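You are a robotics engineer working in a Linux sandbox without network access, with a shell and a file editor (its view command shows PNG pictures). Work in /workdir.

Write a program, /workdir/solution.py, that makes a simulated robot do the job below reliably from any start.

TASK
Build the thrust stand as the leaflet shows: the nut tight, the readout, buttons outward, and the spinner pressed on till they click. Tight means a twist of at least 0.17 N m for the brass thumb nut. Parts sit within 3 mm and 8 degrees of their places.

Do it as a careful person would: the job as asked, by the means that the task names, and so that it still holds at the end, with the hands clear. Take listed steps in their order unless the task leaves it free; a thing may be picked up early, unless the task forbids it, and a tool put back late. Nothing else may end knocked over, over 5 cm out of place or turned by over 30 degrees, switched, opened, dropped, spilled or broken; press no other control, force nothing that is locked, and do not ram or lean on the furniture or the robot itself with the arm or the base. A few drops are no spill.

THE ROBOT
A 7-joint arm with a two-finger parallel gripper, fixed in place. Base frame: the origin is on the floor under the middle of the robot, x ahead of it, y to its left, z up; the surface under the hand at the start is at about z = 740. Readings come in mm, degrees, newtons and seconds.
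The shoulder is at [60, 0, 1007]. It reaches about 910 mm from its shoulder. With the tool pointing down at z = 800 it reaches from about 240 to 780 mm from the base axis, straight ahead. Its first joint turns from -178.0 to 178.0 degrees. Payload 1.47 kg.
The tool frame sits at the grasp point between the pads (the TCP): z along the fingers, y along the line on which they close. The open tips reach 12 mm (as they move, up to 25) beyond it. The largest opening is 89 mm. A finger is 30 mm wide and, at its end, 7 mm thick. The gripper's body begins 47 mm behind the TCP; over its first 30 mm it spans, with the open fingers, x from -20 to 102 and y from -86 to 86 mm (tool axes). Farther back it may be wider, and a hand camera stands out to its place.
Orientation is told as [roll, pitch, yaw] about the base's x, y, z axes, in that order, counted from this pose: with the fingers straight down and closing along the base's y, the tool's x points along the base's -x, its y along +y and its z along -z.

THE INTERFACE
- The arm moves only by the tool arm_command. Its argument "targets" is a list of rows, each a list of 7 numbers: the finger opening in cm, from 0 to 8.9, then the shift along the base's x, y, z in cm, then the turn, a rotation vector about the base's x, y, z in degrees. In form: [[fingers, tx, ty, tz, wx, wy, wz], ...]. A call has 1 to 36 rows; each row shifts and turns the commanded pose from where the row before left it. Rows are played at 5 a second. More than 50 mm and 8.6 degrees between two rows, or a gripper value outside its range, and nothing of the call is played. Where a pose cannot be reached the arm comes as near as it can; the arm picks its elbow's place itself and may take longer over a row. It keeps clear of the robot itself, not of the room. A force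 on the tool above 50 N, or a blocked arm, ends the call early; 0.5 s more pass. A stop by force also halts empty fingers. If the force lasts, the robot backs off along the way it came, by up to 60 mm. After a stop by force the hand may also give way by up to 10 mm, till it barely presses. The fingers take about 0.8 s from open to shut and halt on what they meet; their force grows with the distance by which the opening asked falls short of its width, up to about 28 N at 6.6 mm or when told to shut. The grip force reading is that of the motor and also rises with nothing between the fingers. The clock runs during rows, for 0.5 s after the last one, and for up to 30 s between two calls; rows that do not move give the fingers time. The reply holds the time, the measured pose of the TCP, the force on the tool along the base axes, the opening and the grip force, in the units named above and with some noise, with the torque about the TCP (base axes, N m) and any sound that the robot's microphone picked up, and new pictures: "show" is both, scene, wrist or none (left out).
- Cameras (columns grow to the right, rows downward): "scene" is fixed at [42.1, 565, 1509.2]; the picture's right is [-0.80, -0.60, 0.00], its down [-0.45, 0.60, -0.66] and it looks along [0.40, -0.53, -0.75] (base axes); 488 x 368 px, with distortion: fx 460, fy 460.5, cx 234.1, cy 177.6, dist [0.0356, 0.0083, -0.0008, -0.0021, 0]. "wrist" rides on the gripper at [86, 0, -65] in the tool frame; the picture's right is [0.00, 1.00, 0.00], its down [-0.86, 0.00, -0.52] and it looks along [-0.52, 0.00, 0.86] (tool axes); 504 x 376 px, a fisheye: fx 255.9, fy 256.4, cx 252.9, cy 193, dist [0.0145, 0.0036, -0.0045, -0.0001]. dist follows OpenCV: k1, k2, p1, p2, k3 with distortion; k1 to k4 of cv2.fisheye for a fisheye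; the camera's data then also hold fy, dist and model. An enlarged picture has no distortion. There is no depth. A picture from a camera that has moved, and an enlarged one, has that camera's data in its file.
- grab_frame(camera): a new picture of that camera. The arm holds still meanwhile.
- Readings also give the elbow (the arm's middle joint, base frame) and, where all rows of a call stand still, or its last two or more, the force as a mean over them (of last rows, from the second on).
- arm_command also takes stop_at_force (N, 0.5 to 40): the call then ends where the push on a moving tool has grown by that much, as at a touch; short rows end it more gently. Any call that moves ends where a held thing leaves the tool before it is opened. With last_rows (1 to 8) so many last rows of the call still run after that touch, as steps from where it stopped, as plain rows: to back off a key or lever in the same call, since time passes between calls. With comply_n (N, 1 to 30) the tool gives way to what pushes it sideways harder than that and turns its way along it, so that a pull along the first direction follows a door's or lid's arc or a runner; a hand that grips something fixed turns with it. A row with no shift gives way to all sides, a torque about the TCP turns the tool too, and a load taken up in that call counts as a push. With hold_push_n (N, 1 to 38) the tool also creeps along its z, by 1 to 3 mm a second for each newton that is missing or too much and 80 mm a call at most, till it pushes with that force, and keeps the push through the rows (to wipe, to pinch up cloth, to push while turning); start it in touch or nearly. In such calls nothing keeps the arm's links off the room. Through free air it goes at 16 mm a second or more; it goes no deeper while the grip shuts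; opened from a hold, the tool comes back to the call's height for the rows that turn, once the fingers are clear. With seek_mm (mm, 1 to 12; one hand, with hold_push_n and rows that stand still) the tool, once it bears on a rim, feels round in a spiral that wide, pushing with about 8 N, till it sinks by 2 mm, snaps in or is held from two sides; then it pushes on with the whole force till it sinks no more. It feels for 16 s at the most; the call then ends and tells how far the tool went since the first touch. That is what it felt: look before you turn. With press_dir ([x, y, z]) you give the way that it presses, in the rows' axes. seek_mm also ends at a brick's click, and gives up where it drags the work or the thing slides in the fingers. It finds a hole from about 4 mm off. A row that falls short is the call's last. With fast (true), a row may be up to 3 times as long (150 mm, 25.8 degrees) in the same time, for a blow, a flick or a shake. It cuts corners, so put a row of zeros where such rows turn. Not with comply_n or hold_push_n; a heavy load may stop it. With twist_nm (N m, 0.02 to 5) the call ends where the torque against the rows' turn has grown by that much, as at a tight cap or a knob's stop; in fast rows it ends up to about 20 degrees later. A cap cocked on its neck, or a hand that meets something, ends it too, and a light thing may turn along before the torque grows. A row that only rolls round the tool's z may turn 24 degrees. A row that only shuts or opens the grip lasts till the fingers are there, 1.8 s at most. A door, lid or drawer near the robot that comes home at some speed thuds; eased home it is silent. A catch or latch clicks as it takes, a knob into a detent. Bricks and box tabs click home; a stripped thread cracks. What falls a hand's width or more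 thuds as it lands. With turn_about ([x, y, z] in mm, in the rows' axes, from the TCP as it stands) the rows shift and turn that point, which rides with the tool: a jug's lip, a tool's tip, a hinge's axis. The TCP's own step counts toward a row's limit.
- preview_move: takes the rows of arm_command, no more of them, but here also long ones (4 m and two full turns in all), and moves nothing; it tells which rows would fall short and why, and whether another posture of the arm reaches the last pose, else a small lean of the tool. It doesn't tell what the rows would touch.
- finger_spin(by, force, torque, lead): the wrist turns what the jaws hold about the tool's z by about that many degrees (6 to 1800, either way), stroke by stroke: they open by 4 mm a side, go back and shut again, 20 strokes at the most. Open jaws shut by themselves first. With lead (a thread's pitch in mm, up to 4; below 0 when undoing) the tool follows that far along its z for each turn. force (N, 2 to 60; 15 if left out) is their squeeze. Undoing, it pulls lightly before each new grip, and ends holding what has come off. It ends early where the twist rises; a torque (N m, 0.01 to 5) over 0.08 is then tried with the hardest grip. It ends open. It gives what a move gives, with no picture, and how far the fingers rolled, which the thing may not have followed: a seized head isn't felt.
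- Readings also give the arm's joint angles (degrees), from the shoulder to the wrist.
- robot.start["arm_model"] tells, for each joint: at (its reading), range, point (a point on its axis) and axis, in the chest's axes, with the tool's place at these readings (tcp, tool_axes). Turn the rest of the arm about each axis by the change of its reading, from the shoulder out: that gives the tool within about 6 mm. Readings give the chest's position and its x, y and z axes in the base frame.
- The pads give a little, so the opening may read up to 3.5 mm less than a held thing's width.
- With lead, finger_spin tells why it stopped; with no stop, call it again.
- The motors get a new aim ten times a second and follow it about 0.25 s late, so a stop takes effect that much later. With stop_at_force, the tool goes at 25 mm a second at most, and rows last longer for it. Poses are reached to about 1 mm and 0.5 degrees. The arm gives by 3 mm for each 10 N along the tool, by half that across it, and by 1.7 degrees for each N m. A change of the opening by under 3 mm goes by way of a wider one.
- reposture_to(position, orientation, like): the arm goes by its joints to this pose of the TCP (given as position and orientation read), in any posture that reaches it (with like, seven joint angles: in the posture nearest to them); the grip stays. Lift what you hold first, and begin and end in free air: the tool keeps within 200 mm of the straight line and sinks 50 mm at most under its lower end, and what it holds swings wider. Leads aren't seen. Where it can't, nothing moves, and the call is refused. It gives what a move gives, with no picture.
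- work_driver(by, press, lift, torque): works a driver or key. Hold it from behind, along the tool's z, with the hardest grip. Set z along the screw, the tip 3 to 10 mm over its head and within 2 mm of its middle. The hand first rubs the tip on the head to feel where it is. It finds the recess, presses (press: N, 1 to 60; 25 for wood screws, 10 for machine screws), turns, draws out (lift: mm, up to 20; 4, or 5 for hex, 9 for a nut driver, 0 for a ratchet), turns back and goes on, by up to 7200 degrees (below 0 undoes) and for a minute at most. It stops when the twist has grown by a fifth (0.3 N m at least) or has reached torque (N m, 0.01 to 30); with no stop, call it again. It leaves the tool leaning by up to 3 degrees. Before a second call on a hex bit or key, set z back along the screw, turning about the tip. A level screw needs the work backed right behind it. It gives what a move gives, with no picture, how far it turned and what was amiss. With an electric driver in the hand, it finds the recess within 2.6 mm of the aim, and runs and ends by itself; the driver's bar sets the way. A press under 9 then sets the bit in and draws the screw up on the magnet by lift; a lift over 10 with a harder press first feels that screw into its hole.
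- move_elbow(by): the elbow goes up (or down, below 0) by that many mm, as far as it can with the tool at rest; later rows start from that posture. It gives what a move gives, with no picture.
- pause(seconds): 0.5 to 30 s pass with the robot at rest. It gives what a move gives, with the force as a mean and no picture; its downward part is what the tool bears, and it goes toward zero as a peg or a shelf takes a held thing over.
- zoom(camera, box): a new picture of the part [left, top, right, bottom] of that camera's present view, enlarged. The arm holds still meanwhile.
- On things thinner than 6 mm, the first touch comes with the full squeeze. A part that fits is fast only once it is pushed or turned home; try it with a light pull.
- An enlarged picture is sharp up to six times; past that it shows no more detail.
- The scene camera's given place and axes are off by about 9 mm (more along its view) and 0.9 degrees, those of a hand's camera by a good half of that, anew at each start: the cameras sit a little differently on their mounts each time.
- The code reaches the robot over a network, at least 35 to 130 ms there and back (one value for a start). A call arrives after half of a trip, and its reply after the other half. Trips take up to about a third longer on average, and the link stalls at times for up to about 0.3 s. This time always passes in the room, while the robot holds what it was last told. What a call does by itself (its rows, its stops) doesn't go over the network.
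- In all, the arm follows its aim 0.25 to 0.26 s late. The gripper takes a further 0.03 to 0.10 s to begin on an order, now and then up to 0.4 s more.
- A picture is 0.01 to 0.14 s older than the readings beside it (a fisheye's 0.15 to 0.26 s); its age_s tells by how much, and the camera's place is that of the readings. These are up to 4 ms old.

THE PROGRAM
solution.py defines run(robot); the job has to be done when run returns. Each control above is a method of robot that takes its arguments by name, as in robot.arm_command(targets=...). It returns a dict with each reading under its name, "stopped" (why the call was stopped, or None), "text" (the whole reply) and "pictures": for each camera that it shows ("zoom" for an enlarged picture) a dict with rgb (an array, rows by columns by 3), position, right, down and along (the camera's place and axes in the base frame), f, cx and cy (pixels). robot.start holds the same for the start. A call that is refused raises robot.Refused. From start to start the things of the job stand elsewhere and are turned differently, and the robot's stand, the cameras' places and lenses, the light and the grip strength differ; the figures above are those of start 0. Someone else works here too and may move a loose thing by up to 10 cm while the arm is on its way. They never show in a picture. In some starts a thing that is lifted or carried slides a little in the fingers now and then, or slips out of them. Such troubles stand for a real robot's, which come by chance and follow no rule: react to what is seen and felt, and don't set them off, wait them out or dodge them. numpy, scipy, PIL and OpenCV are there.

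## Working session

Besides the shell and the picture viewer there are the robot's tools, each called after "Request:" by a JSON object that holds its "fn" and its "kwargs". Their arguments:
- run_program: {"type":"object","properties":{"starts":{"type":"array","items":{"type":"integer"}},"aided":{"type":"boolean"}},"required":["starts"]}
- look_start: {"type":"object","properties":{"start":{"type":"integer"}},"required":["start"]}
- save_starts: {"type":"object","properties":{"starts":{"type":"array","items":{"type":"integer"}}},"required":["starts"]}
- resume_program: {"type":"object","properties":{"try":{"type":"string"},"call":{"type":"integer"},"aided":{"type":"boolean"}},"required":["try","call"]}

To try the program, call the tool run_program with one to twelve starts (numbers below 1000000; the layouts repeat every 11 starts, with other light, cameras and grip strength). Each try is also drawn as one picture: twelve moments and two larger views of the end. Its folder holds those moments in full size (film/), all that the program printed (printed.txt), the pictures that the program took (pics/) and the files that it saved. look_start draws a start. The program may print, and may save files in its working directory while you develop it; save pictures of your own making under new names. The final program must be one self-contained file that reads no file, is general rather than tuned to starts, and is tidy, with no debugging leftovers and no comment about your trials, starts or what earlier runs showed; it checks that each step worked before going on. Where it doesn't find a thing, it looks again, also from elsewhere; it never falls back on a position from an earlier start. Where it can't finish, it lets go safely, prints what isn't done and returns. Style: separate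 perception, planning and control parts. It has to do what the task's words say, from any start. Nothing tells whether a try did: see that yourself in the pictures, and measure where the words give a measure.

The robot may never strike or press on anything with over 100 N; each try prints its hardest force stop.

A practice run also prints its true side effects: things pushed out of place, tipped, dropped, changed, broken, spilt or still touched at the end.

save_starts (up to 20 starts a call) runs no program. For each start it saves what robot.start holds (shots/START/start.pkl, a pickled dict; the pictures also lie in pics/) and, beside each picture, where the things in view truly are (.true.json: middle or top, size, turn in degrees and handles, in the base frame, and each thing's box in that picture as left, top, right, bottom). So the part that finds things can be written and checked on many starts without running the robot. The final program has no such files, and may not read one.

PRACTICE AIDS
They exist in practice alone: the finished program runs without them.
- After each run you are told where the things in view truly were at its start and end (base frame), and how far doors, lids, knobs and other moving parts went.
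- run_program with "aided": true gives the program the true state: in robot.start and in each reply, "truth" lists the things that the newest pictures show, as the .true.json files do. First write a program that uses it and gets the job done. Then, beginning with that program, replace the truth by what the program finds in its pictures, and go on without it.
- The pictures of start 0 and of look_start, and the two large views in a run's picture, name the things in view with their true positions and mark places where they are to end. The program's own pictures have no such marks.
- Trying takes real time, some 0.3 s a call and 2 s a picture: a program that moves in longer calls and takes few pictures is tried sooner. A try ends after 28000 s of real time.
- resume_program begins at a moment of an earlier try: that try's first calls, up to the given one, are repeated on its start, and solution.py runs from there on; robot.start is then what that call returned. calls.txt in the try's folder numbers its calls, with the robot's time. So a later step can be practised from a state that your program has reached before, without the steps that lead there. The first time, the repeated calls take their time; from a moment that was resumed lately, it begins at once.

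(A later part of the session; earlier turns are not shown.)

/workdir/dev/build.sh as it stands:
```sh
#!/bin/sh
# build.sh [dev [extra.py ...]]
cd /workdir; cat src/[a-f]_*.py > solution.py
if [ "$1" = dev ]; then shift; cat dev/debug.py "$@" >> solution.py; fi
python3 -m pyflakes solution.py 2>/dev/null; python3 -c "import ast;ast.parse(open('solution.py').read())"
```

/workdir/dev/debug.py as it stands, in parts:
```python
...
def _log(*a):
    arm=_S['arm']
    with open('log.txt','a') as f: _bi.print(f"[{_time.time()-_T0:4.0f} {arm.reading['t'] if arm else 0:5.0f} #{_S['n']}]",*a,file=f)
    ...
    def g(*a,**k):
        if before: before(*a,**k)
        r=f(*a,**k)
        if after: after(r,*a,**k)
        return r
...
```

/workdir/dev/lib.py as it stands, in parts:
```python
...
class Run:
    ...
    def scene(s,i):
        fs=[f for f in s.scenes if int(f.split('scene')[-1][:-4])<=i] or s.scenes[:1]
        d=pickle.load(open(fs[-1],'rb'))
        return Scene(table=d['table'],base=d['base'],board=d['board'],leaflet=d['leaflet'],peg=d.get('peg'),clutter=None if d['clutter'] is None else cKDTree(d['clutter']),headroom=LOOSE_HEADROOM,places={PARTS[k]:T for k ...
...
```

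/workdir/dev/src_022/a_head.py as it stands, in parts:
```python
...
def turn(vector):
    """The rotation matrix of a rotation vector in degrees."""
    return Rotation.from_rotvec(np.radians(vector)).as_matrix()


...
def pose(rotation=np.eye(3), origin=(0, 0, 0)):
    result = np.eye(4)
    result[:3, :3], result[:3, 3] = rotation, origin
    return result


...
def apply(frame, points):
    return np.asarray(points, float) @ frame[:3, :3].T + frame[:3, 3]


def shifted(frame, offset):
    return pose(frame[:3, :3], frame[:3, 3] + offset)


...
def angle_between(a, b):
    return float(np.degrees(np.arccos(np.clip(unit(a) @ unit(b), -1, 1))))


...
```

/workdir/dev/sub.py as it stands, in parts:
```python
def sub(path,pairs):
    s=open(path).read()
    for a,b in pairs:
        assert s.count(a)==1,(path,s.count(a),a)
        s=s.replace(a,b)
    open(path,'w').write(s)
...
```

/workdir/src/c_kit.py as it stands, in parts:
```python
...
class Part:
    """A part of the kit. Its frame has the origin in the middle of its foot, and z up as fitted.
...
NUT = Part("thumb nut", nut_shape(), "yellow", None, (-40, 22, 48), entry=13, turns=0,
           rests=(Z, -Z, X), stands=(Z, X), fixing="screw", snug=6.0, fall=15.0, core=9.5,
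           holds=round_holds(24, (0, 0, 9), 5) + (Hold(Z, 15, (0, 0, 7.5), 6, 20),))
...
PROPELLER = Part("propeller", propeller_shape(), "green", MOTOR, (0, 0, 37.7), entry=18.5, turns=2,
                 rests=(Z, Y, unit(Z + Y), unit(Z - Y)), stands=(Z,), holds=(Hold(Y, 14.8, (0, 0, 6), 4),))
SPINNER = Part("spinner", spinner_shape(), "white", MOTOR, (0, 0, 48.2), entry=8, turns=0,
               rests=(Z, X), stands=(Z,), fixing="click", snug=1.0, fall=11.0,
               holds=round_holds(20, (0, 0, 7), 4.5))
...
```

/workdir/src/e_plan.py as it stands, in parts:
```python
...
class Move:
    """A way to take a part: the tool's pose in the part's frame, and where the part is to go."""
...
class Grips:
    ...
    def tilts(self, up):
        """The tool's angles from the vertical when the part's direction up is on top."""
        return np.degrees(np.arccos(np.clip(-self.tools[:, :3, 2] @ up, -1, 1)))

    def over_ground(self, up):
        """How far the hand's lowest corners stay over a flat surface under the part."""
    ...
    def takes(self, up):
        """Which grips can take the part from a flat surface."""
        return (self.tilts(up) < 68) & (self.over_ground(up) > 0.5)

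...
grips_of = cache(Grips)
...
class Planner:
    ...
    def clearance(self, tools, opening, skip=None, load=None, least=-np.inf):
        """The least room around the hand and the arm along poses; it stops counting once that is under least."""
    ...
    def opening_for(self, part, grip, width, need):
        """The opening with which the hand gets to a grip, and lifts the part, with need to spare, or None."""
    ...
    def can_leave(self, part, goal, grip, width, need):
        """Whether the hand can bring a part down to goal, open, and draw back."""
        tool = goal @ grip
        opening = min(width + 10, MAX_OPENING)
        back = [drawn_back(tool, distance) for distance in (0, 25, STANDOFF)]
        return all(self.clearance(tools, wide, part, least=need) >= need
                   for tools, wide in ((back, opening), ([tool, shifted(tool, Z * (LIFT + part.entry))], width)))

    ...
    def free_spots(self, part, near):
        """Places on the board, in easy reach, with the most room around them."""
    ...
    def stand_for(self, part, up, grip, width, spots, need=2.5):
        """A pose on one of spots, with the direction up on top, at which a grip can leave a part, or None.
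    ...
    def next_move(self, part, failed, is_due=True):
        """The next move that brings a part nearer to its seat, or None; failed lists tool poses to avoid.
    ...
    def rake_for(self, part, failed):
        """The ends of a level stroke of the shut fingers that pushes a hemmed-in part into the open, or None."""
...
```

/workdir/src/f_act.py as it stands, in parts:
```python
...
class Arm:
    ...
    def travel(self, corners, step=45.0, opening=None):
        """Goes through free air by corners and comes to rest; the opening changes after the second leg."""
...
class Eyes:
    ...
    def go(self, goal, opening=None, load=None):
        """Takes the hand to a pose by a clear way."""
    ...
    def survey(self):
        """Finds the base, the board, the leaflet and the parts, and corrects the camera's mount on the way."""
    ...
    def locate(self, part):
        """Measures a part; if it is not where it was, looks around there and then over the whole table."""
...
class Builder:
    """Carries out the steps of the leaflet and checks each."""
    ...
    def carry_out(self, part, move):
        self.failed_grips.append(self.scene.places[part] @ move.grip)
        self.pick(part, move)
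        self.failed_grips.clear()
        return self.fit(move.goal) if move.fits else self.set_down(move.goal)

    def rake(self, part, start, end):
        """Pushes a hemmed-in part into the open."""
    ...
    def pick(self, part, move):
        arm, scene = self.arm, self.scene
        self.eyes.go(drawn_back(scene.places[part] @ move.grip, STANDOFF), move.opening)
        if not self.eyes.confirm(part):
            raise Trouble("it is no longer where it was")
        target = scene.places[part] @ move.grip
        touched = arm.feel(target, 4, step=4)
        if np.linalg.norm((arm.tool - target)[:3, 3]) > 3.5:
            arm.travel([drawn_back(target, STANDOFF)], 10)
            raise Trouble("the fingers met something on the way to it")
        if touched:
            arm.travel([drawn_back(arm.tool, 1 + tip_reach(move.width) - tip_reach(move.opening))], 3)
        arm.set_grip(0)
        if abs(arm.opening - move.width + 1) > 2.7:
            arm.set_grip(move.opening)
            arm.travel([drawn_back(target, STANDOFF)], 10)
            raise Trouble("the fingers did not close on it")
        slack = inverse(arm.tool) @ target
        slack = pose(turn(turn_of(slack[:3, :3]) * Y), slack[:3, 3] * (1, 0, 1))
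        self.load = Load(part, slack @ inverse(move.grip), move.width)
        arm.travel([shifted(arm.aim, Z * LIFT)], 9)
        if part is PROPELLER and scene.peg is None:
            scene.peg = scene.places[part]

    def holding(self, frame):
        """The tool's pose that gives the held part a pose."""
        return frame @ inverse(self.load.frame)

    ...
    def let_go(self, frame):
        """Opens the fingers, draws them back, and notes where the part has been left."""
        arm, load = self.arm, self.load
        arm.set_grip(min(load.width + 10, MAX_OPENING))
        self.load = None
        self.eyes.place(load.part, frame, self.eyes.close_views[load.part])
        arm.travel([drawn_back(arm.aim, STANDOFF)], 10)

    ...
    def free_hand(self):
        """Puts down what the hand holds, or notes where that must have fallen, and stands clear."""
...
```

```bash
cd /workdir && python3 - <<'EOF'
exec(open('dev/sub.py').read())
sub('src/f_act.py',[("        if abs(arm.opening - move.width + 1) > 2.7:","        if not -3.7 < arm.opening - move.width < 2.8:")])
EOF
cat > dev/exp_turn.py <<'EOF'


# ---- dev only: leaves parts in awkward poses and gets them back ----
def _right(b,part,rounds=5):
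    for k in range(rounds):
        try:
            b.eyes.locate(part); T=b.scene.places[part]
            mv=b.planner.next_move(part,b.failed_grips,False)
            if mv and T[2,2]>0.99 and angle_between((T@mv.grip)[:3,2],-Z)<30:
                _log('EXP upright and free',part.name,'after',k); print('ok',part.name,k); return True
            if mv: b.carry_out(part,mv)
            elif st:=b.planner.rake_for(part,b.failed_grips): b.rake(part,*st)
            else: _log('EXP no plan'); break
        except Trouble as t:
            print(part.name,t); b.free_hand()
    print('FAILED',part.name); return False
def _leave(b,part,up,rng):
    b.eyes.locate(part); g=grips_of(part); T=b.scene.places[part]; pl=b.planner
    ok=g.takes(T[2,:3])&(g.tilts(up)<80)&(g.over_ground(up)>-22); spots=pl.free_spots(part,T[:3,3])
    object.__setattr__(part,'fall',part.fall+10)
    try:
        for i in sorted(np.flatnonzero(ok),key=lambda i:-g.over_ground(up)[i]):
            if (o:=pl.opening_for(part,g.tools[i],g.widths[i],2.5)) and (goal:=pl.stand_for(part,up,g.tools[i],g.widths[i],spots[::-1] if rng.random()<.5 else spots)) is not None: break
        else: return _log('EXP cannot leave',part.name,up)
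    finally: object.__setattr__(part,'fall',part.fall-10)
    _log('EXP leave',part.name,up); b.carry_out(part,Move(g.tools[i],g.widths[i],o,goal,False))
def _beside(b,rng):
    part=PROPELLER; b.eyes.locate(part); mv=b.planner.next_move(part,[],False); sc=b.scene
    for _ in range(200):
        side=rng.integers(4); yaw=(0,90,0,90)[side]+rng.uniform(-4,4)
        at=[(rng.uniform(-30,30),-72),(97,rng.uniform(-20,20)),(rng.uniform(-30,30),72),(-97,rng.uniform(-20,20))][side]
        goal=sc.base@pose(turn(Z*(yaw+180*rng.integers(2))),(*at,18))
        if b.planner.can_leave(part,goal,mv.grip,mv.width,1.0) and sc.clearance(apply(shifted(goal,-17*Z),part.shape.points),skip=part)>0.5: break
    else: return _log('EXP cannot place propeller')
    _log('EXP beside',at,yaw); b.pick(part,mv); b.eyes.go(b.holding(shifted(goal,Z*15)),load=b.load); b.arm.travel([b.holding(goal)],8); b.let_go(shifted(goal,-18*Z))
def run(robot):
    b=Builder(robot); rng=np.random.default_rng(int(robot.start['pictures']['wrist']['rgb'].sum())); b.eyes.survey()
    for job in list(rng.permutation(['nut','spinner','prop']))*2:
        if _time.time()-_T0>1500: break
        try:
            if job=='prop': _beside(b,rng); _right(b,PROPELLER)
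            if job=='spinner': _leave(b,SPINNER,X,rng); _right(b,SPINNER)
            if job=='nut': _leave(b,NUT,X,rng); _leave(b,NUT,-Z,rng); _right(b,NUT)
        except Trouble as t:
            print('setup',job,t); b.free_hand()
    b.free_hand()
EOF
sh dev/build.sh dev dev/exp_turn.py
```

```text
(no output)
```

Request:
{"fn": "run_program", "kwargs": {"starts": [0,4,8,10]}}

```text
start 0: the program ran to its end; ended at 1275 s after 615 calls; force stops 0; side effects: thrust spinner on the floor; picture: runs/023_start0/film.png
truly, at the start (base frame, mm): thrust stand base middle [450.0, 139.0, 778.0], turned -89.0 degrees; load cell middle [329.0, 239.0, 761.0], turned -110.0 degrees; motor post middle [348.0, 49.0, 783.0], turned 127.0 degrees; test motor middle [356.0, 126.0, 776.0], turned -88.0 degrees; green test propeller middle [542.0, -40.0, 757.0], turned -74.0 degrees; brass thumb nut middle [347.0, 376.0, 755.0], turned -140.0 degrees; spinner cap middle [480.0, -99.0, 760.0], turned 123.0 degrees; readout module middle [568.0, 170.0, 758.0], turned -97.0 degrees; grey work board middle [480.0, 139.0, 749.0], turned -89.0 degrees; thrust stand leaflet middle [763.0, 102.0, 873.0], turned -93.0 degrees
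truly, at the end (base frame, mm): thrust stand base middle [450.0, 139.0, 778.0], turned -89.0 degrees; load cell middle [329.0, 239.0, 761.0], turned -110.0 degrees; motor post middle [348.0, 49.0, 783.0], turned 127.0 degrees; test motor middle [356.0, 126.0, 776.0], turned -88.0 degrees; green test propeller middle [451.0, 235.0, 753.0], turned -178.0 degrees; brass thumb nut middle [478.0, 379.0, 755.0], turned 80.0 degrees; readout module middle [568.0, 170.0, 758.0], turned -97.0 degrees; grey work board middle [480.0, 139.0, 749.0], turned -89.0 degrees; folded orange t-shirt middle [453.0, -315.0, 771.0], turned -89.0 degrees; folded orange t-shirt middle [462.0, -322.0, 750.0], turned -91.0 degrees; thrust stand leaflet middle [763.0, 102.0, 873.0], turned -93.0 degrees
thumb nut stopped in row 13: the held thing left the tool; the commanded pose is now the measured one
thumb nut stopped in row 9: the held thing left the tool; the commanded pose is now the measured one
ok thumb nut 3
ok propeller 3
ok spinner 1
ok thumb nut 2
FAILED propeller
spinner it has slipped in the fingers
FAILED spinner

start 4: the program crashed; ended at 416 s after 189 calls; force stops 0; side effects: none; picture: runs/023_start4/film.png
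truly, at the start (base frame, mm): thrust stand base middle [483.0, 261.0, 778.0], turned -91.0 degrees; load cell middle [580.0, 489.0, 763.0], turned -70.0 degrees; motor post middle [467.0, 444.0, 783.0], turned 2.0 degrees; test motor middle [387.0, 421.0, 776.0], turned 35.0 degrees; green test propeller middle [568.0, 79.0, 757.0], turned -76.0 degrees; brass thumb nut middle [650.0, 401.0, 755.0], turned -27.0 degrees; spinner cap middle [474.0, 371.0, 760.0], turned 4.0 degrees; readout module middle [448.0, 537.0, 756.0], turned 58.0 degrees; grey work board middle [513.0, 260.0, 749.0], turned -91.0 degrees
truly, at the end (base frame, mm): thrust stand base middle [483.0, 261.0, 778.0], turned -91.0 degrees; load cell middle [580.0, 489.0, 763.0], turned -70.0 degrees; motor post middle [467.0, 445.0, 783.0], turned 2.0 degrees; test motor middle [387.0, 421.0, 776.0], turned 35.0 degrees; green test propeller middle [573.0, 162.0, 753.0], turned -2.0 degrees; brass thumb nut middle [650.0, 401.0, 755.0], turned -27.0 degrees; spinner cap middle [467.0, 43.0, 760.0], turned -124.0 degrees; readout module middle [448.0, 537.0, 756.0], turned 58.0 degrees; grey work board middle [513.0, 260.0, 749.0], turned -91.0 degrees; thrust stand leaflet middle [812.0, 337.0, 873.0], turned -88.0 degrees; folded orange t-shirt middle [503.0, -215.0, 771.0], turned -89.0 degrees; folded orange t-shirt middle [512.0, -222.0, 750.0], turned -91.0 degrees; orange club t-shirt middle [829.0, -190.0, 775.0]
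propeller the fingers met something on the way to it
ok propeller 3
ok thumb nut 0
ok spinner 1
Traceback (most recent call last):
  File "solution.py", line 2384, in run
    if job=='prop': _beside(b,rng); _right(b,PROPELLER)
                    ~~~~~~~^^^^^^^
  File "solution.py", line 2376, in _beside
    if b.planner.can_leave(part,goal,mv.grip,mv.width,1.0) and sc.clearance(apply(shifted(goal,-17*Z),part.shape.points),skip=part)>0.5: break
                                     ^^^^^^^
AttributeError: 'NoneType' object has no attribute 'grip'

start 8: the program crashed; ended at 931 s after 411 calls; force stops 0; side effects: none; picture: runs/023_start8/film.png
truly, at the start (base frame, mm): thrust stand base middle [440.0, 135.0, 778.0], turned -90.0 degrees; load cell middle [349.0, 332.0, 763.0], turned 77.0 degrees; motor post middle [634.0, 205.0, 775.0], turned -171.0 degrees; test motor middle [332.0, 204.0, 776.0], turned -54.0 degrees; green test propeller middle [530.0, -45.0, 757.0], turned -75.0 degrees; brass thumb nut middle [565.0, 367.0, 755.0], turned -17.0 degrees; spinner cap middle [446.0, -18.0, 760.0], turned 103.0 degrees; readout module middle [372.0, 429.0, 750.0], turned -137.0 degrees; folded orange t-shirt middle [453.0, -315.0, 771.0], turned -89.0 degrees; folded orange t-shirt middle [462.0, -322.0, 750.0], turned -91.0 degrees; grey work board middle [470.0, 135.0, 749.0], turned -90.0 degrees
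truly, at the end (base frame, mm): thrust stand base middle [440.0, 135.0, 778.0], turned -90.0 degrees; load cell middle [349.0, 332.0, 763.0], turned 77.0 degrees; motor post middle [634.0, 205.0, 775.0], turned -171.0 degrees; test motor middle [332.0, 204.0, 776.0], turned -54.0 degrees; green test propeller middle [462.0, 229.0, 753.0], turned -179.0 degrees; brass thumb nut middle [551.0, 355.0, 755.0], turned 103.0 degrees; spinner cap middle [592.0, 36.0, 756.0], turned -93.0 degrees; readout module middle [372.0, 429.0, 750.0], turned -137.0 degrees; grey work board middle [470.0, 135.0, 749.0], turned -90.0 degrees; thrust stand leaflet middle [809.0, 88.0, 873.0], turned -81.0 degrees
propeller the fingers met something on the way to it
FAILED propeller
spinner it has slipped in the fingers
spinner the fingers met something on the way to it
spinner it has slipped in the fingers
FAILED spinner
ok thumb nut 2
Traceback (most recent call last):
  File "solution.py", line 2384, in run
    if job=='prop': _beside(b,rng); _right(b,PROPELLER)
                    ~~~~~~~^^^^^^^
  File "solution.py", line 2376, in _beside
    if b.planner.can_leave(part,goal,mv.grip,mv.width,1.0) and sc.clearance(apply(shifted(goal,-17*Z),part.shape.points),skip=part)>0.5: break
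                                     ^^^^^^^
AttributeError: 'NoneType' object has no attribute 'grip'

start 10: the program crashed; ended at 695 s after 335 calls; force stops 0; side effects: none; picture: runs/023_start10/film.png
truly, at the start (base frame, mm): thrust stand base middle [440.0, 85.0, 778.0], turned -90.0 degrees; load cell middle [534.0, 346.0, 764.0], turned 87.0 degrees; motor post middle [325.0, 361.0, 775.0], turned 27.0 degrees; test motor middle [342.0, 210.0, 776.0], turned 18.0 degrees; green test propeller middle [530.0, -95.0, 757.0], turned -75.0 degrees; brass thumb nut middle [299.0, 301.0, 747.0], turned -97.0 degrees; spinner cap middle [306.0, -26.0, 752.0], turned -141.0 degrees; readout module middle [608.0, 241.0, 758.0], turned 5.0 degrees; folded orange t-shirt middle [453.0, -365.0, 771.0], turned -89.0 degrees; folded orange t-shirt middle [462.0, -372.0, 750.0], turned -91.0 degrees; grey work board middle [470.0, 85.0, 749.0], turned -90.0 degrees; thrust stand leaflet middle [749.0, -15.0, 873.0], turned -89.0 degrees
truly, at the end (base frame, mm): thrust stand base middle [439.0, 86.0, 778.0], turned -91.0 degrees; load cell middle [534.0, 346.0, 764.0], turned 87.0 degrees; motor post middle [325.0, 361.0, 775.0], turned 27.0 degrees; test motor middle [342.0, 210.0, 776.0], turned 18.0 degrees; green test propeller middle [364.0, 14.0, 754.0], turned 70.0 degrees; brass thumb nut middle [299.0, 301.0, 747.0], turned -97.0 degrees; spinner cap middle [430.0, -155.0, 760.0], turned 60.0 degrees; readout module middle [608.0, 241.0, 758.0], turned 5.0 degrees; grey work board middle [470.0, 85.0, 749.0], turned -90.0 degrees; thrust stand leaflet middle [749.0, -15.0, 873.0], turned -89.0 degrees; folded orange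 t-shirt middle [453.0, -365.0, 771.0], turned -89.0 degrees; folded orange t-shirt middle [462.0, -372.0, 750.0], turned -91.0 degrees
FAILED propeller
ok thumb nut 0
ok spinner 1
Traceback (most recent call last):
  File "solution.py", line 2384, in run
    if job=='prop': _beside(b,rng); _right(b,PROPELLER)
                    ~~~~~~~^^^^^^^
  File "solution.py", line 2376, in _beside
    if b.planner.can_leave(part,goal,mv.grip,mv.width,1.0) and sc.clearance(apply(shifted(goal,-17*Z),part.shape.points),skip=part)>0.5: break
                                     ^^^^^^^
AttributeError: 'NoneType' object has no attribute 'grip'
```

```bash
cd /workdir; for s in 0 8; do echo == $s; grep -vE "sight|confirm|flat|calib" runs/023_start$s/log.txt | cut -c1-170 | awk '/EXP leave spinner/{f=1} /EXP leave thumb|EXP beside/{f=0} f'; done
```

```text
== 0
[ 652   529 #265] EXP leave spinner [1. 0. 0.]
[ 662   542 #269]    feel False err [ 1.48 -0.45  0.68] F [-1.2, 0.2, -0.2] w 38.2 
[ 664   543 #270]    shut 19.4 27.8 [0.3, -0.5, 0.0] [ 24.  16. -43. 139.  61.  37.  59.]
[ 679   554 #275]  held  275 0.63 0.52 shift [-1.7  -0.06  0.75] turn [-0.16 -0.11  0.07]
[ 686   559 #277]    feel True  F [-0.4, 0.7, 0.9] w 19.4 
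[ 704   574 #286] inspect spinner [ 584.7 -110.5  759.1 -180.   -79.5  107.2] [0.8  0.66] [283, 286] 
[ 706   574 #286] move spinner DOWN [ 443.2 -101.5  757.6    0.     0.  -164.8] 20 38.0 tilt 63 38 at [17. -0. 20.]
[ 717   588 #290]    feel False err [ 0.15 -2.54  1.44] F [0.3, 0.1, 0.2] w 38.3 
[ 718   590 #291]    shut 19.7 27.4 [-0.1, -0.1, 0.6] [ 34.  38. -26. 120. -73.  50. 148.]
[ 745   604 #297]  held  297 0.35 0.35 shift [0.09 0.04 0.15] turn [ 0.04 -0.17 -0.03]
[ 753   609 #299]    feel True  F [-0.4, 0.2, 0.0] w 19.7 
[ 761   618 #303] twisted [ 24.3 -52.9 -40.7 140.6 -19.1  49.4 159.6]
[ 764   622 #304] REPOSTURE [-19.6 -14.9   0.1 110.6   0.1  84.2   0. ]
[ 776   634 #310] inspect spinner [ 443.  -101.3  747.7    0.    -0.     0.2] [0.73 0.69] [307, 310] 
[ 776   634 #310] move spinner DOWN [ 443.2 -101.5  747.7    0.     0.    15.2] 20 38.0 tilt 0 0 at [ 0.  0. 27.]
[ 776   634 #310] EXP upright and free spinner after 1
[ 790   646 #317] inspect thumb nut [425.5 392.3 747.7   0.    0.   -1.4] [0.4  0.67] [313, 317] 
[1191   909 #430] EXP leave spinner [1. 0. 0.]
[1198   918 #434]    feel False err [1.05 0.33 0.69] F [-0.2, -0.6, 0.4] w 38.2 
[1199   919 #435]    shut 20.1 27.9 [-0.2, -0.7, -0.2] [ 17.  24. -31. 122.   8.  59. -19.]
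[1212   930 #440]  held  440 0.6 0.47 shift [-1.82  0.23  0.8 ] turn [ 0.09  0.06 -0.04]
[1218   935 #442]    feel True  F [-0.8, 0.0, 0.3] w 20.1 
[1236   952 #452] inspect spinner [ 367.2  379.1  759.2 -180.   -74.4  174.7] [0.8  0.73] [448, 452] 
[1237   952 #452] move spinner DOWN [357.  365.5 757.7 -98.3 -90.    0. ] 20 38.0 tilt 8 8 at [20. -0.  4.]
[1245   964 #456]    feel False err [0.42 0.88 0.9 ] F [0.7, -0.7, 0.4] w 38.5 
[1247   965 #457]    shut 19.9 27.4 [-0.7, 0.2, 0.0] [ 37.  20.  17. 129. -25.  30.  79.]
[1258   973 #461]  held  461 0.62 0.6 shift [-0.07  0.25 -0.27] turn [-0.01  0.11 -0.07]
[1263   978 #463]    feel True  F [0.4, -0.6, 0.8] w 19.9 
[1278   991 #472] inspect spinner [356.2 368.6 759.7 180.  -72.7  81.7] [0.79 0.69] [469, 472] 
[1279   991 #472] move spinner DOWN [ 351.2  368.   757.7 -128.3  -90.     0. ] 20 38.0 tilt 10 8 at [20. -0.  4.]
[1288  1004 #476]    feel False err [ 0.1   1.51 -0.18] F [0.2, 0.9, 0.1] w 38.6 
[1290  1005 #477]    shut 19.9 27.8 [-0.6, 0.4, 0.5] [ 30.  26.  24. 117. -20.  49. -14.]
[1298  1010 #479] TROUBLE it has slipped in the fingers go set_down
[1299  1011 #480]    note  thud, thud [28.0, 12.0, 23.3, 133.6, -9.9, 28.3, 7.2] 30.0 [354.2, 373.5, 814.7]
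[1301  1014 #481] overlook 4
[1337  1042 #501] inspect spinner FAILED [295.   34.6 746.1 -20.3   2.6  -0.9] 0.2 [497, 501]
[1344  1042 #501] overlook 10
[1415  1106 #539] inspect spinner FAILED [468.6 163.6 773.   -0.    0.   -0.6] 0.24 [536, 539]
[1429  1119 #540]    SHORT t: 1118.9 position: [114.4, 82.0, 885.1] orientation: [-0.3, -24.5, -83.7] wrist_force: [-1.0, -0.5, 0.5] torque: [-0.04, 0.06, -0.01] gripper_
[1454  1138 #551] inspect spinner FAILED [110.3   6.9 746.8  -0.  -71.2 104.7] 0.18 [543, 547, 551]
[1489  1166 #560] inspect spinner FAILED [353.   -2.4 756.9   0.  -90.    2.9] 0.15 [554, 557, 560]
[1489  1166 #560] overlook 11
[1575  1239 #605] inspect spinner FAILED [ 338.2   98.4  751.4   -0.   -70.6 -177.9] 0.25 [602, 605]
[1608  1262 #614] inspect spinner [330.2  69.1 760.6 180.  -80.3  -2.3] [0.23 0.13 0.43] [608, 611, 614] 
[1610  1262 #614] move NONE
[1615  1262 #614] EXP no plan
== 8
[ 961   498 #188] EXP leave spinner [1. 0. 0.]
[ 970   508 #192]    feel False err [ 0.81  0.78 -0.23] F [-0.4, 1.0, 0.2] w 38.6 
[ 972   510 #193]    shut 19.3 20.6 [-0.4, -0.4, -0.3] [-18.  21.  17. 124.  -7.  59.   3.]
[ 984   518 #197]  held  197 0.49 0.45 shift [-1.36 -0.06  0.6 ] turn [ 0.03 -0.05 -0.01]
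[ 991   523 #199]    feel True  F [-0.6, 0.7, 1.0] w 19.3 
[1011   538 #208] inspect spinner [ 598.3 -109.8  760.4 -180.   -73.   141.5] [0.8  0.71] [205, 208] 
[1011   538 #208] move spinner DOWN [ 578.6   28.   758.3 -146.2  -90.     0. ] 20 38.0 tilt 10 8 at [20. -0.  4.]
[1022   550 #212]    feel False err [-0.77  1.16 -1.18] F [0.0, -0.3, -1.0] w 37.5 
[1024   551 #213]    shut 20.1 20.2 [-0.2, -0.2, -0.1] [-19.  26.   9. 120. -18.  28.  43.]
[1037   560 #217]  held  217 0.62 0.53 shift [-0.08 -0.18 -0.51] turn [-0.07  1.86 -0.46]
[1040   562 #218] TROUBLE it has slipped in the fingers set_down g
[1043   566 #220] overlook 4
[1079   593 #239] inspect spinner [566.9  19.2 760.2 180.  -74.5  39.1] [0.76 0.74] [236, 239] 
[1080   593 #239] move spinner DOWN [ 576.5   34.1  758.3 -176.2  -90.     0. ] 20 38.0 tilt 8 8 at [20. -0.  4.]
[1088   603 #243]    feel False err [ 0.27  0.85 -0.75] F [-0.2, -0.2, -0.1] w 37.6 
[1090   605 #244]    shut 20.1 20.9 [-0.5, -0.3, -0.2] [-13.  31.  20. 109. -19.  51. -21.]
[1099   611 #248]  held  248 0.55 0.53 shift [-0.11 -0.2   0.42] turn [ 0.    1.01 -0.  ]
[1104   616 #250]    feel True  F [0.0, 0.6, -0.3] w 20.1 
[1117   629 #259] inspect spinner [ 579.9   35.3  758.3 -180.   -90.     2.9] [0.62 0.32] [256, 259] 
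[1118   629 #259] move spinner DOWN [ 589.  -105.1  756.8    0.     0.   138.8] 20 38.0 tilt 23 68 at [20. -0. 15.]
[1126   639 #263]    feel True  F [0.0, -0.8, 0.3] w 38.0 
[1128   642 #264] TROUBLE the fingers met something on the way to it carry_out _right
[1140   653 #271] inspect spinner [580.   35.1 760.  180.  -75.3   4.2] [0.7  0.74] [268, 271] 
[1140   653 #271] move spinner DOWN [ 576.5   34.1  758.3 -176.2  -90.     0. ] 20 38.0 tilt 7 8 at [20. -0.  4.]
[1148   663 #275]    feel False err [ 1.13  0.75 -0.01] F [0.7, -0.5, 0.9] w 37.7 
[1150   665 #276]    shut 20.1 20.7 [-1.4, 0.3, 0.8] [  7.  31.  -3. 106.   2.  50.  -1.]
[1158   670 #280]  held  280 0.58 0.56 shift [-0.08 -0.32  0.15] turn [ 0.02  0.32 -0.14]
[1160   672 #281] TROUBLE it has slipped in the fingers set_down g
[1162   676 #283] overlook 4
[1196   702 #302] inspect spinner [561.3  30.5 760.2 180.  -74.2   1.7] [0.75 0.78] [299, 302] 
[1197   702 #302] move spinner DOWN [ 576.5   34.1  758.3 -176.2  -90.     0. ] 20 38.0 tilt 8 8 at [20. -0.  4.]
[1206   715 #306]    feel False err [-1.1  -0.91  0.  ] F [-0.3, 0.2, -0.4] w 38.3 
[1208   716 #307]    shut 19.9 20.8 [0.3, 0.2, 1.4] [ 17.  30. -15. 110.  10.  50.  -5.]
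[1216   722 #311]  held  311 0.59 0.55 shift [-0.06 -0.36  0.05] turn [ 0.03  0.92 -0.21]
[1221   727 #313]    feel True  F [-0.4, 0.7, 0.4] w 19.9 
[1234   741 #322] inspect thumb nut [563.7 366.4 748.3   0.    0.    0.8] [0.68 0.63] [319, 322] 
```

```bash
cd /workdir && for s in 0 4 8 10; do echo == $s; grep -vE "sight|confirm|flat|calib" runs/023_start$s/log.txt | cut -c1-190 | awk '/EXP leave/{f=0} /EXP beside/{f=1} f'; done
```

```text
== 0
[ 461   356 #185] EXP beside (-23.846607162424956, 72) -2.6222049280619792
[ 474   374 #189]    feel False err [-0.29 -0.52  1.65] F [0.8, 0.3, 0.5] w 32.1 
[ 476   376 #190]    shut 14.6 28.0 [0.4, -0.1, -0.4] [ 28.  24. -32. 125.  21.  37.  55.]
[ 505   401 #203] inspect propeller [523.2 162.7 747.7   0.    0.   95. ] [0.7  0.63] [200, 203] 
[ 506   401 #203] move NONE
[ 507   401 #203] RAKE propeller [ 530.5   79.   773.9 -180.     0.   -85. ] [ 526.5  124.8  773.9 -180.     0.   -85. ]
[ 515   413 #206]    feel False err [-0.29 -0.13  0.32] F [0.5, -0.2, 0.2] w 0.0 
[ 521   417 #207]    feel False err [-0.45  0.55 -0.28] F [-0.4, -0.8, 0.0] w 0.0 
[ 536   429 #215] inspect propeller [520.2 203.6 747.7  -0.    0.   94.5] [0.67 0.65] [212, 215] 
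[ 537   429 #215] move NONE
[ 537   429 #215] RAKE propeller [526.8 119.9 773.9 180.    0.  -85.5] [523.2 165.7 773.9 180.    0.  -85.5]
[ 546   441 #218]    feel False err [-0.41 -0.   -0.18] F [0.2, 0.1, 0.6] w 0.0 
[ 550   444 #219]    feel True  F [3.6, 1.7, -0.9] w 0.0 
[ 566   456 #227] inspect propeller [517.3 231.5 747.7   0.    0.   95. ] [0.64 0.64] [224, 227] 
[ 567   456 #227] move NONE
[ 569   456 #227] RAKE propeller [524.7 147.8 773.9 180.    0.  -85. ] [520.7 193.6 773.9 180.    0.  -85. ]
[ 577   469 #230]    feel False err [0.08 0.27 0.13] F [0.5, -0.1, -0.4] w 0.0 
[ 580   470 #231]    feel True  F [2.3, 1.4, -0.4] w 0.0 
[ 598   483 #239] inspect propeller FAILED [513.9 271.3 747.7   0.    0.   95. ] 0.14 [236, 239]
[ 598   483 #239] overlook 4
[ 636   516 #259] inspect propeller [517.  239.6 747.7  -0.    0.   95.1] [0.6  0.67] [256, 259] 
[ 638   516 #259] move propeller DOWN [519.4 319.2 747.7   0.    0.   64.8] 14.8 32.8 tilt 15 15 at [ 4.  0. 30.]
[ 638   516 #259] EXP upright and free propeller after 3
[ 651   529 #265] inspect spinner [ 480.5  -98.8  747.7   -0.     0.  -129.1] [0.7  0.73] [262, 265] 
[1016   835 #407] EXP beside (-97, 0.911202410418607) 90.72471001241017
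[1027   847 #411]    feel False err [ 1.55 -0.4   0.49] F [-0.3, 1.4, 0.6] w 33.0 
[1028   848 #412]    shut 14.8 27.9 [-0.7, 0.6, 0.5] [ 46.  26. -22. 120.  41.  37.  78.]
[1052   870 #424] inspect propeller [ 451.8  235.3  747.7    0.     0.  -178.6] [0.68 0.64] [421, 424] 
[1053   870 #424] move NONE
[1166   870 #424] EXP no plan
[1190   909 #430] inspect spinner [ 443.5 -101.7  747.7   -0.     0.    -0.3] [0.71 0.73] [427, 430] 
== 4
[ 161   108 #61] EXP beside (97, 9.385027546522107) 91.04188943087871
[ 170   120 #65]    feel False err [ 0.   -0.52 -0.25] F [-0.9, -0.2, 0.4] w 32.4 
[ 172   122 #66]    shut 14.9 27.9 [-0.4, 0.0, -0.1] [  18.   25.  -10.  118.    7.   38. -100.]
[ 196   143 #78] inspect propeller [490.3 162.8 748.   -0.   -0.  179.6] [0.66 0.6 ] [75, 78] 
[ 197   143 #78] move NONE
[ 294   143 #78] RAKE propeller [406.3 163.3 774.2 180.    0.  179.6] [452.3 163.  774.2 180.    0.  179.6]
[ 316   182 #81]    feel False err [ 1.06 -0.4   0.9 ] F [0.5, -0.3, 0.1] w 0.0 
[ 322   186 #82]    feel False err [ 0.76 -0.01  1.  ] F [0.0, -0.8, -0.1] w 0.0 
[ 338   199 #90] inspect propeller [531.5 162.5 748.    0.   -0.  179.4] [0.64 0.59] [87, 90] 
[ 338   199 #90] move NONE
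[ 341   199 #90] RAKE propeller [447.5 163.3 774.2 180.    0.  179.4] [493.5 162.8 774.2 180.    0.  179.4]
[ 352   213 #93]    feel True  F [-0.6, -0.7, 0.4] w 0.1 
[ 352   213 #93] TROUBLE the fingers met something on the way to it rake g
[ 365   225 #100] inspect propeller [531.6 162.7 748.   -0.   -0.  179.4] [0.63 0.68] [97, 100] 
[ 367   225 #100] move NONE
[ 369   225 #100] RAKE propeller [ 456.6  159.5  774.2 -180.     0.   -90.6] [ 502.6  159.   774.2 -180.     0.   -90.6]
[ 379   239 #103]    feel False err [ 0.23  0.56 -0.39] F [0.3, 0.6, -0.1] w 0.1 
[ 385   242 #104]    feel False err [0.93 0.6  0.21] F [-0.4, -1.1, -1.0] w 0.1 
[ 401   254 #112] inspect propeller [573.5 161.7 748.   -0.    0.  177.6] [0.63 0.68] [109, 112] 
[ 402   254 #112] move propeller DOWN [ 448.5   81.2  748.     0.     0.  -168.2] 14.8 32.8 tilt 0 0 at [ 0.  0. 27.]
[ 402   254 #112] EXP upright and free propeller after 3
[ 418   269 #118] inspect thumb nut [650.2 400.2 748.   -0.    0.   -0.1] [0.59 0.69] [115, 118] 
[ 421   269 #118] EXP cannot leave thumb nut [1. 0. 0.]
[ 432   281 #123] inspect thumb nut [650.3 400.3 748.    0.    0.   -0.4] [0.71 0.57] [120, 123] 
[ 433   281 #123] EXP cannot leave thumb nut [-0. -0. -1.]
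[ 446   294 #130] inspect thumb nut [650.3 400.2 748.    0.   -0.   -1. ] [0.59 0.71] [127, 130] 
[ 446   294 #130] move thumb nut DOWN [633.  256.7 748.   -0.    0.   54.1] 24 42.0 tilt 7 7 at [-2.  1. 29.]
[ 446   294 #130] EXP upright and free thumb nut after 0
[ 460   305 #137] inspect spinner [473.4 370.7 748.   -0.   -0.    1.4] [0.7 0.7] [134, 137] 
== 8
[ 166   110 #61] EXP beside (-97, 10.41358197455066) 87.12252413922636
[ 174   120 #65]    feel False err [-0.19 -0.44 -0.35] F [-0.4, 0.1, 0.1] w 33.0 
[ 175   122 #66]    shut 15.1 21.0 [-0.2, -0.2, 0.1] [  -6.   18.    0.  128.    0.   33. -110.]
[ 203   146 #79] inspect propeller [449.5 227.9 748.3  -0.   -0.   -0. ] [0.6  0.58] [76, 79] 
[ 204   146 #79] move NONE
[ 317   146 #79] RAKE propeller [370.8 228.  778.2 180.  -20.  180. ] [416.8 227.9 778.2 180.  -20.  180. ]
[ 340   184 #82]    feel False err [ 0.59 -0.78  0.27] F [0.3, -0.2, -0.4] w 0.0 
[ 342   185 #83]    feel True  F [0.2, 0.7, -0.2] w 0.0 
[ 359   198 #91] inspect propeller FAILED [489.5 227.9 748.3  -0.   -0.   -0. ] 0.2 [88, 91]
[ 359   198 #91] overlook 4
[ 394   226 #107] inspect propeller [449.5 227.7 748.3  -0.   -0.   -0. ] [0.55 0.67] [104, 107] 
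[ 395   226 #107] move NONE
[ 486   226 #107] RAKE propeller [370.8 227.8 778.2 180.   20.   -0. ] [416.8 227.7 778.2 180.   20.   -0. ]
[ 506   262 #110]    feel False err [ 0.53  0.07 -0.77] F [-0.6, 0.3, -0.7] w 0.0 
[ 507   264 #111]    feel True  F [-0.4, -0.9, 0.5] w 0.0 
[ 525   275 #119] inspect propeller FAILED [489.5 227.7 748.3  -0.   -0.   -0. ] 0.18 [116, 119]
[ 525   275 #119] overlook 4
[ 555   304 #135] inspect propeller [449.6 227.9 748.3  -0.   -0.   -0.1] [0.59 0.66] [132, 135] 
[ 556   304 #135] move NONE
[ 643   304 #135] RAKE propeller [372.8 236.1 783.2 180.   20.   29.9] [418.8 236.  783.2 180.   20.   29.9]
[ 662   340 #138]    feel False err [-0.42  0.39 -0.16] F [0.7, -0.2, -0.4] w 0.0 
[ 665   344 #139]    feel False err [0.18 0.05 0.14] F [0.5, 0.5, 0.5] w 0.0 
[ 694   364 #150] inspect propeller FAILED [489.6 227.8 748.3  -0.   -0.   -0.1] 0.19 [144, 147, 150]
[ 694   364 #150] overlook 4
[ 728   396 #166] inspect propeller [449.7 227.8 748.3  -0.   -0.   -0. ] [0.64 0.67] [163, 166] 
[ 729   396 #166] move NONE
[ 810   396 #166] RAKE propeller [365.7 236.1 775.5 160.    0.   -0. ] [411.7 236.1 775.5 160.    0.   -0. ]
[ 832   432 #169]    feel False err [ 1.35  1.1  -0.31] F [0.2, 0.3, 1.0] w 0.2 
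[ 838   436 #170]    feel False err [ 1.55  0.12 -0.21] F [-0.2, 0.7, 1.4] w 0.2 
[ 856   448 #178] inspect propeller [460.6 228.4 748.3  -0.   -0.    1.2] [0.63 0.6 ] [175, 178] 
[ 857   448 #178] move NONE
[ 922   448 #178] RAKE propeller [ 376.6  230.7  774.6 -180.     0.  -178.8] [ 422.5  231.6  774.6 -180.     0.  -178.8]
[ 947   486 #181]    feel True  F [0.0, -1.1, 0.7] w 0.0 
[ 947   486 #181] TROUBLE the fingers met something on the way to it rake g
[ 960   498 #188] inspect spinner [444.9 -18.6 748.3  -0.    0.    0.1] [0.75 0.7 ] [185, 188] 
== 10
[ 197   115 #63] EXP beside (28.74467827439497, -72) 3.6325231780420646
[ 205   125 #67]    feel False err [-0.4  -1.39  0.18] F [0.4, -0.4, 0.3] w 33.2 
[ 207   126 #68]    shut 15.1 26.2 [-0.2, 1.3, 0.5] [ -4.  20.  -7. 127.   4.  34.  60.]
[ 236   151 #81] inspect propeller [368.7  56.9 747.8   0.    0.  -86.5] [0.7  0.64] [78, 81] 
[ 237   151 #81] move NONE
[ 320   151 #81] RAKE propeller [363.6 140.7 774.  180.    0.   93.5] [366.4  94.8 774.  180.    0.   93.5]
[ 341   189 #84]    feel False err [0.14 0.38 0.36] F [0.8, -0.3, 0.3] w 0.0 
[ 346   193 #85]    feel False err [-0.07 -0.41 -0.74] F [-0.5, 0.4, 0.5] w 0.0 
[ 364   207 #93] inspect propeller [371.5  15.4 747.8   0.   -0.  -86.2] [0.69 0.66] [90, 93] 
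[ 365   207 #93] move NONE
[ 368   207 #93] RAKE propeller [365.9  99.2 774.  180.    0.   93.8] [369.   53.3 774.  180.    0.   93.8]
[ 381   223 #96]    feel False err [ 0.55 -0.35 -0.45] F [-3.3, 0.6, -0.9] w 0.3 
[ 383   225 #97]    feel True  F [-4.2, -1.9, -0.1] w 0.3 
[ 423   251 #111] inspect propeller [371.4   9.9 750.7   0.   -0.   91.7] [0.29 0.19 0.41] [103, 107, 111] 
[ 424   251 #111] move NONE
[ 426   251 #111] RAKE propeller [399.5 -43.3 776.9 180.    0.  -58.3] [375.3  -4.2 776.9 180.    0.  -58.3]
[ 436   267 #114]    feel False err [ 0.48 -0.59  0.57] F [0.9, 0.3, 0.8] w 0.3 
[ 441   271 #115]    feel True  F [-1.1, -0.7, 0.6] w 0.3 
[ 479   296 #127] inspect propeller FAILED [350.3  43.9 750.7   0.   -0.   91.7] 0.17 [120, 124, 127]
[ 479   296 #127] overlook 4
[ 505   316 #138] overlook 10
[ 578   378 #178] inspect propeller [365.6  13.8 748.8  -3.8   4.7  70.7] [0.58 0.61] [175, 178] 
[ 579   378 #178] move NONE
[ 580   378 #178] RAKE propeller [385.9 -15.6 774.  180.    0.  -49.3] [355.9  19.3 774.  180.    0.  -49.3]
[ 588   391 #182]    feel False err [ 0.75 -0.07  1.17] F [-0.7, 0.5, -0.1] w 0.0 
[ 589   392 #183]    feel True  F [-1.2, -0.6, -1.2] w 0.0 
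[ 619   412 #194] inspect propeller [365.3  15.  747.8  -0.    0.   75. ] [0.32 0.24 0.46] [188, 191, 194] 
[ 620   412 #194] move NONE
[ 621   412 #194] RAKE propeller [384.3 -25.9 774.  180.    0.  -60. ] [361.4  13.9 774.  180.    0.  -60. ]
[ 635   433 #197]    feel False err [-0.9  -0.84 -0.3 ] F [-0.6, -0.6, 0.6] w 0.0 
[ 637   435 #198]    feel True  F [-0.7, -0.7, -0.3] w 0.0 
[ 650   447 #206] inspect thumb nut [299.3 302.1 739.8   0.   -0.   -0.2] [0.65 0.71] [203, 206] 
[ 652   447 #206] EXP cannot leave thumb nut [1. 0. 0.]
[ 662   457 #212] inspect thumb nut [299.2 302.1 739.8   0.    0.   -0.4] [0.71 0.7 ] [209, 212] 
[ 662   457 #212] EXP cannot leave thumb nut [-0. -0. -1.]
[ 666   463 #214] twisted [  3.2 -19.8  47.6 108.1   2.5  87.  -82.8]
[ 667   465 #215] REPOSTURE [ 52.3 -15.1   1.6 110.8   0.4  84.1  -0.6]
[ 677   475 #221] inspect thumb nut [299.1 301.9 739.8   0.    0.   -0.5] [0.66 0.71] [218, 221] 
[ 678   475 #221] move thumb nut DOWN [429.5 285.5 747.8   0.    0.    7.7] 24 42.0 tilt 0 0 at [ 0.  0. 29.]
[ 678   475 #221] EXP upright and free thumb nut after 0
[ 689   486 #227] inspect spinner [305.9 -25.  739.8   0.   -0.    0.4] [0.59 0.69] [224, 227] 
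```

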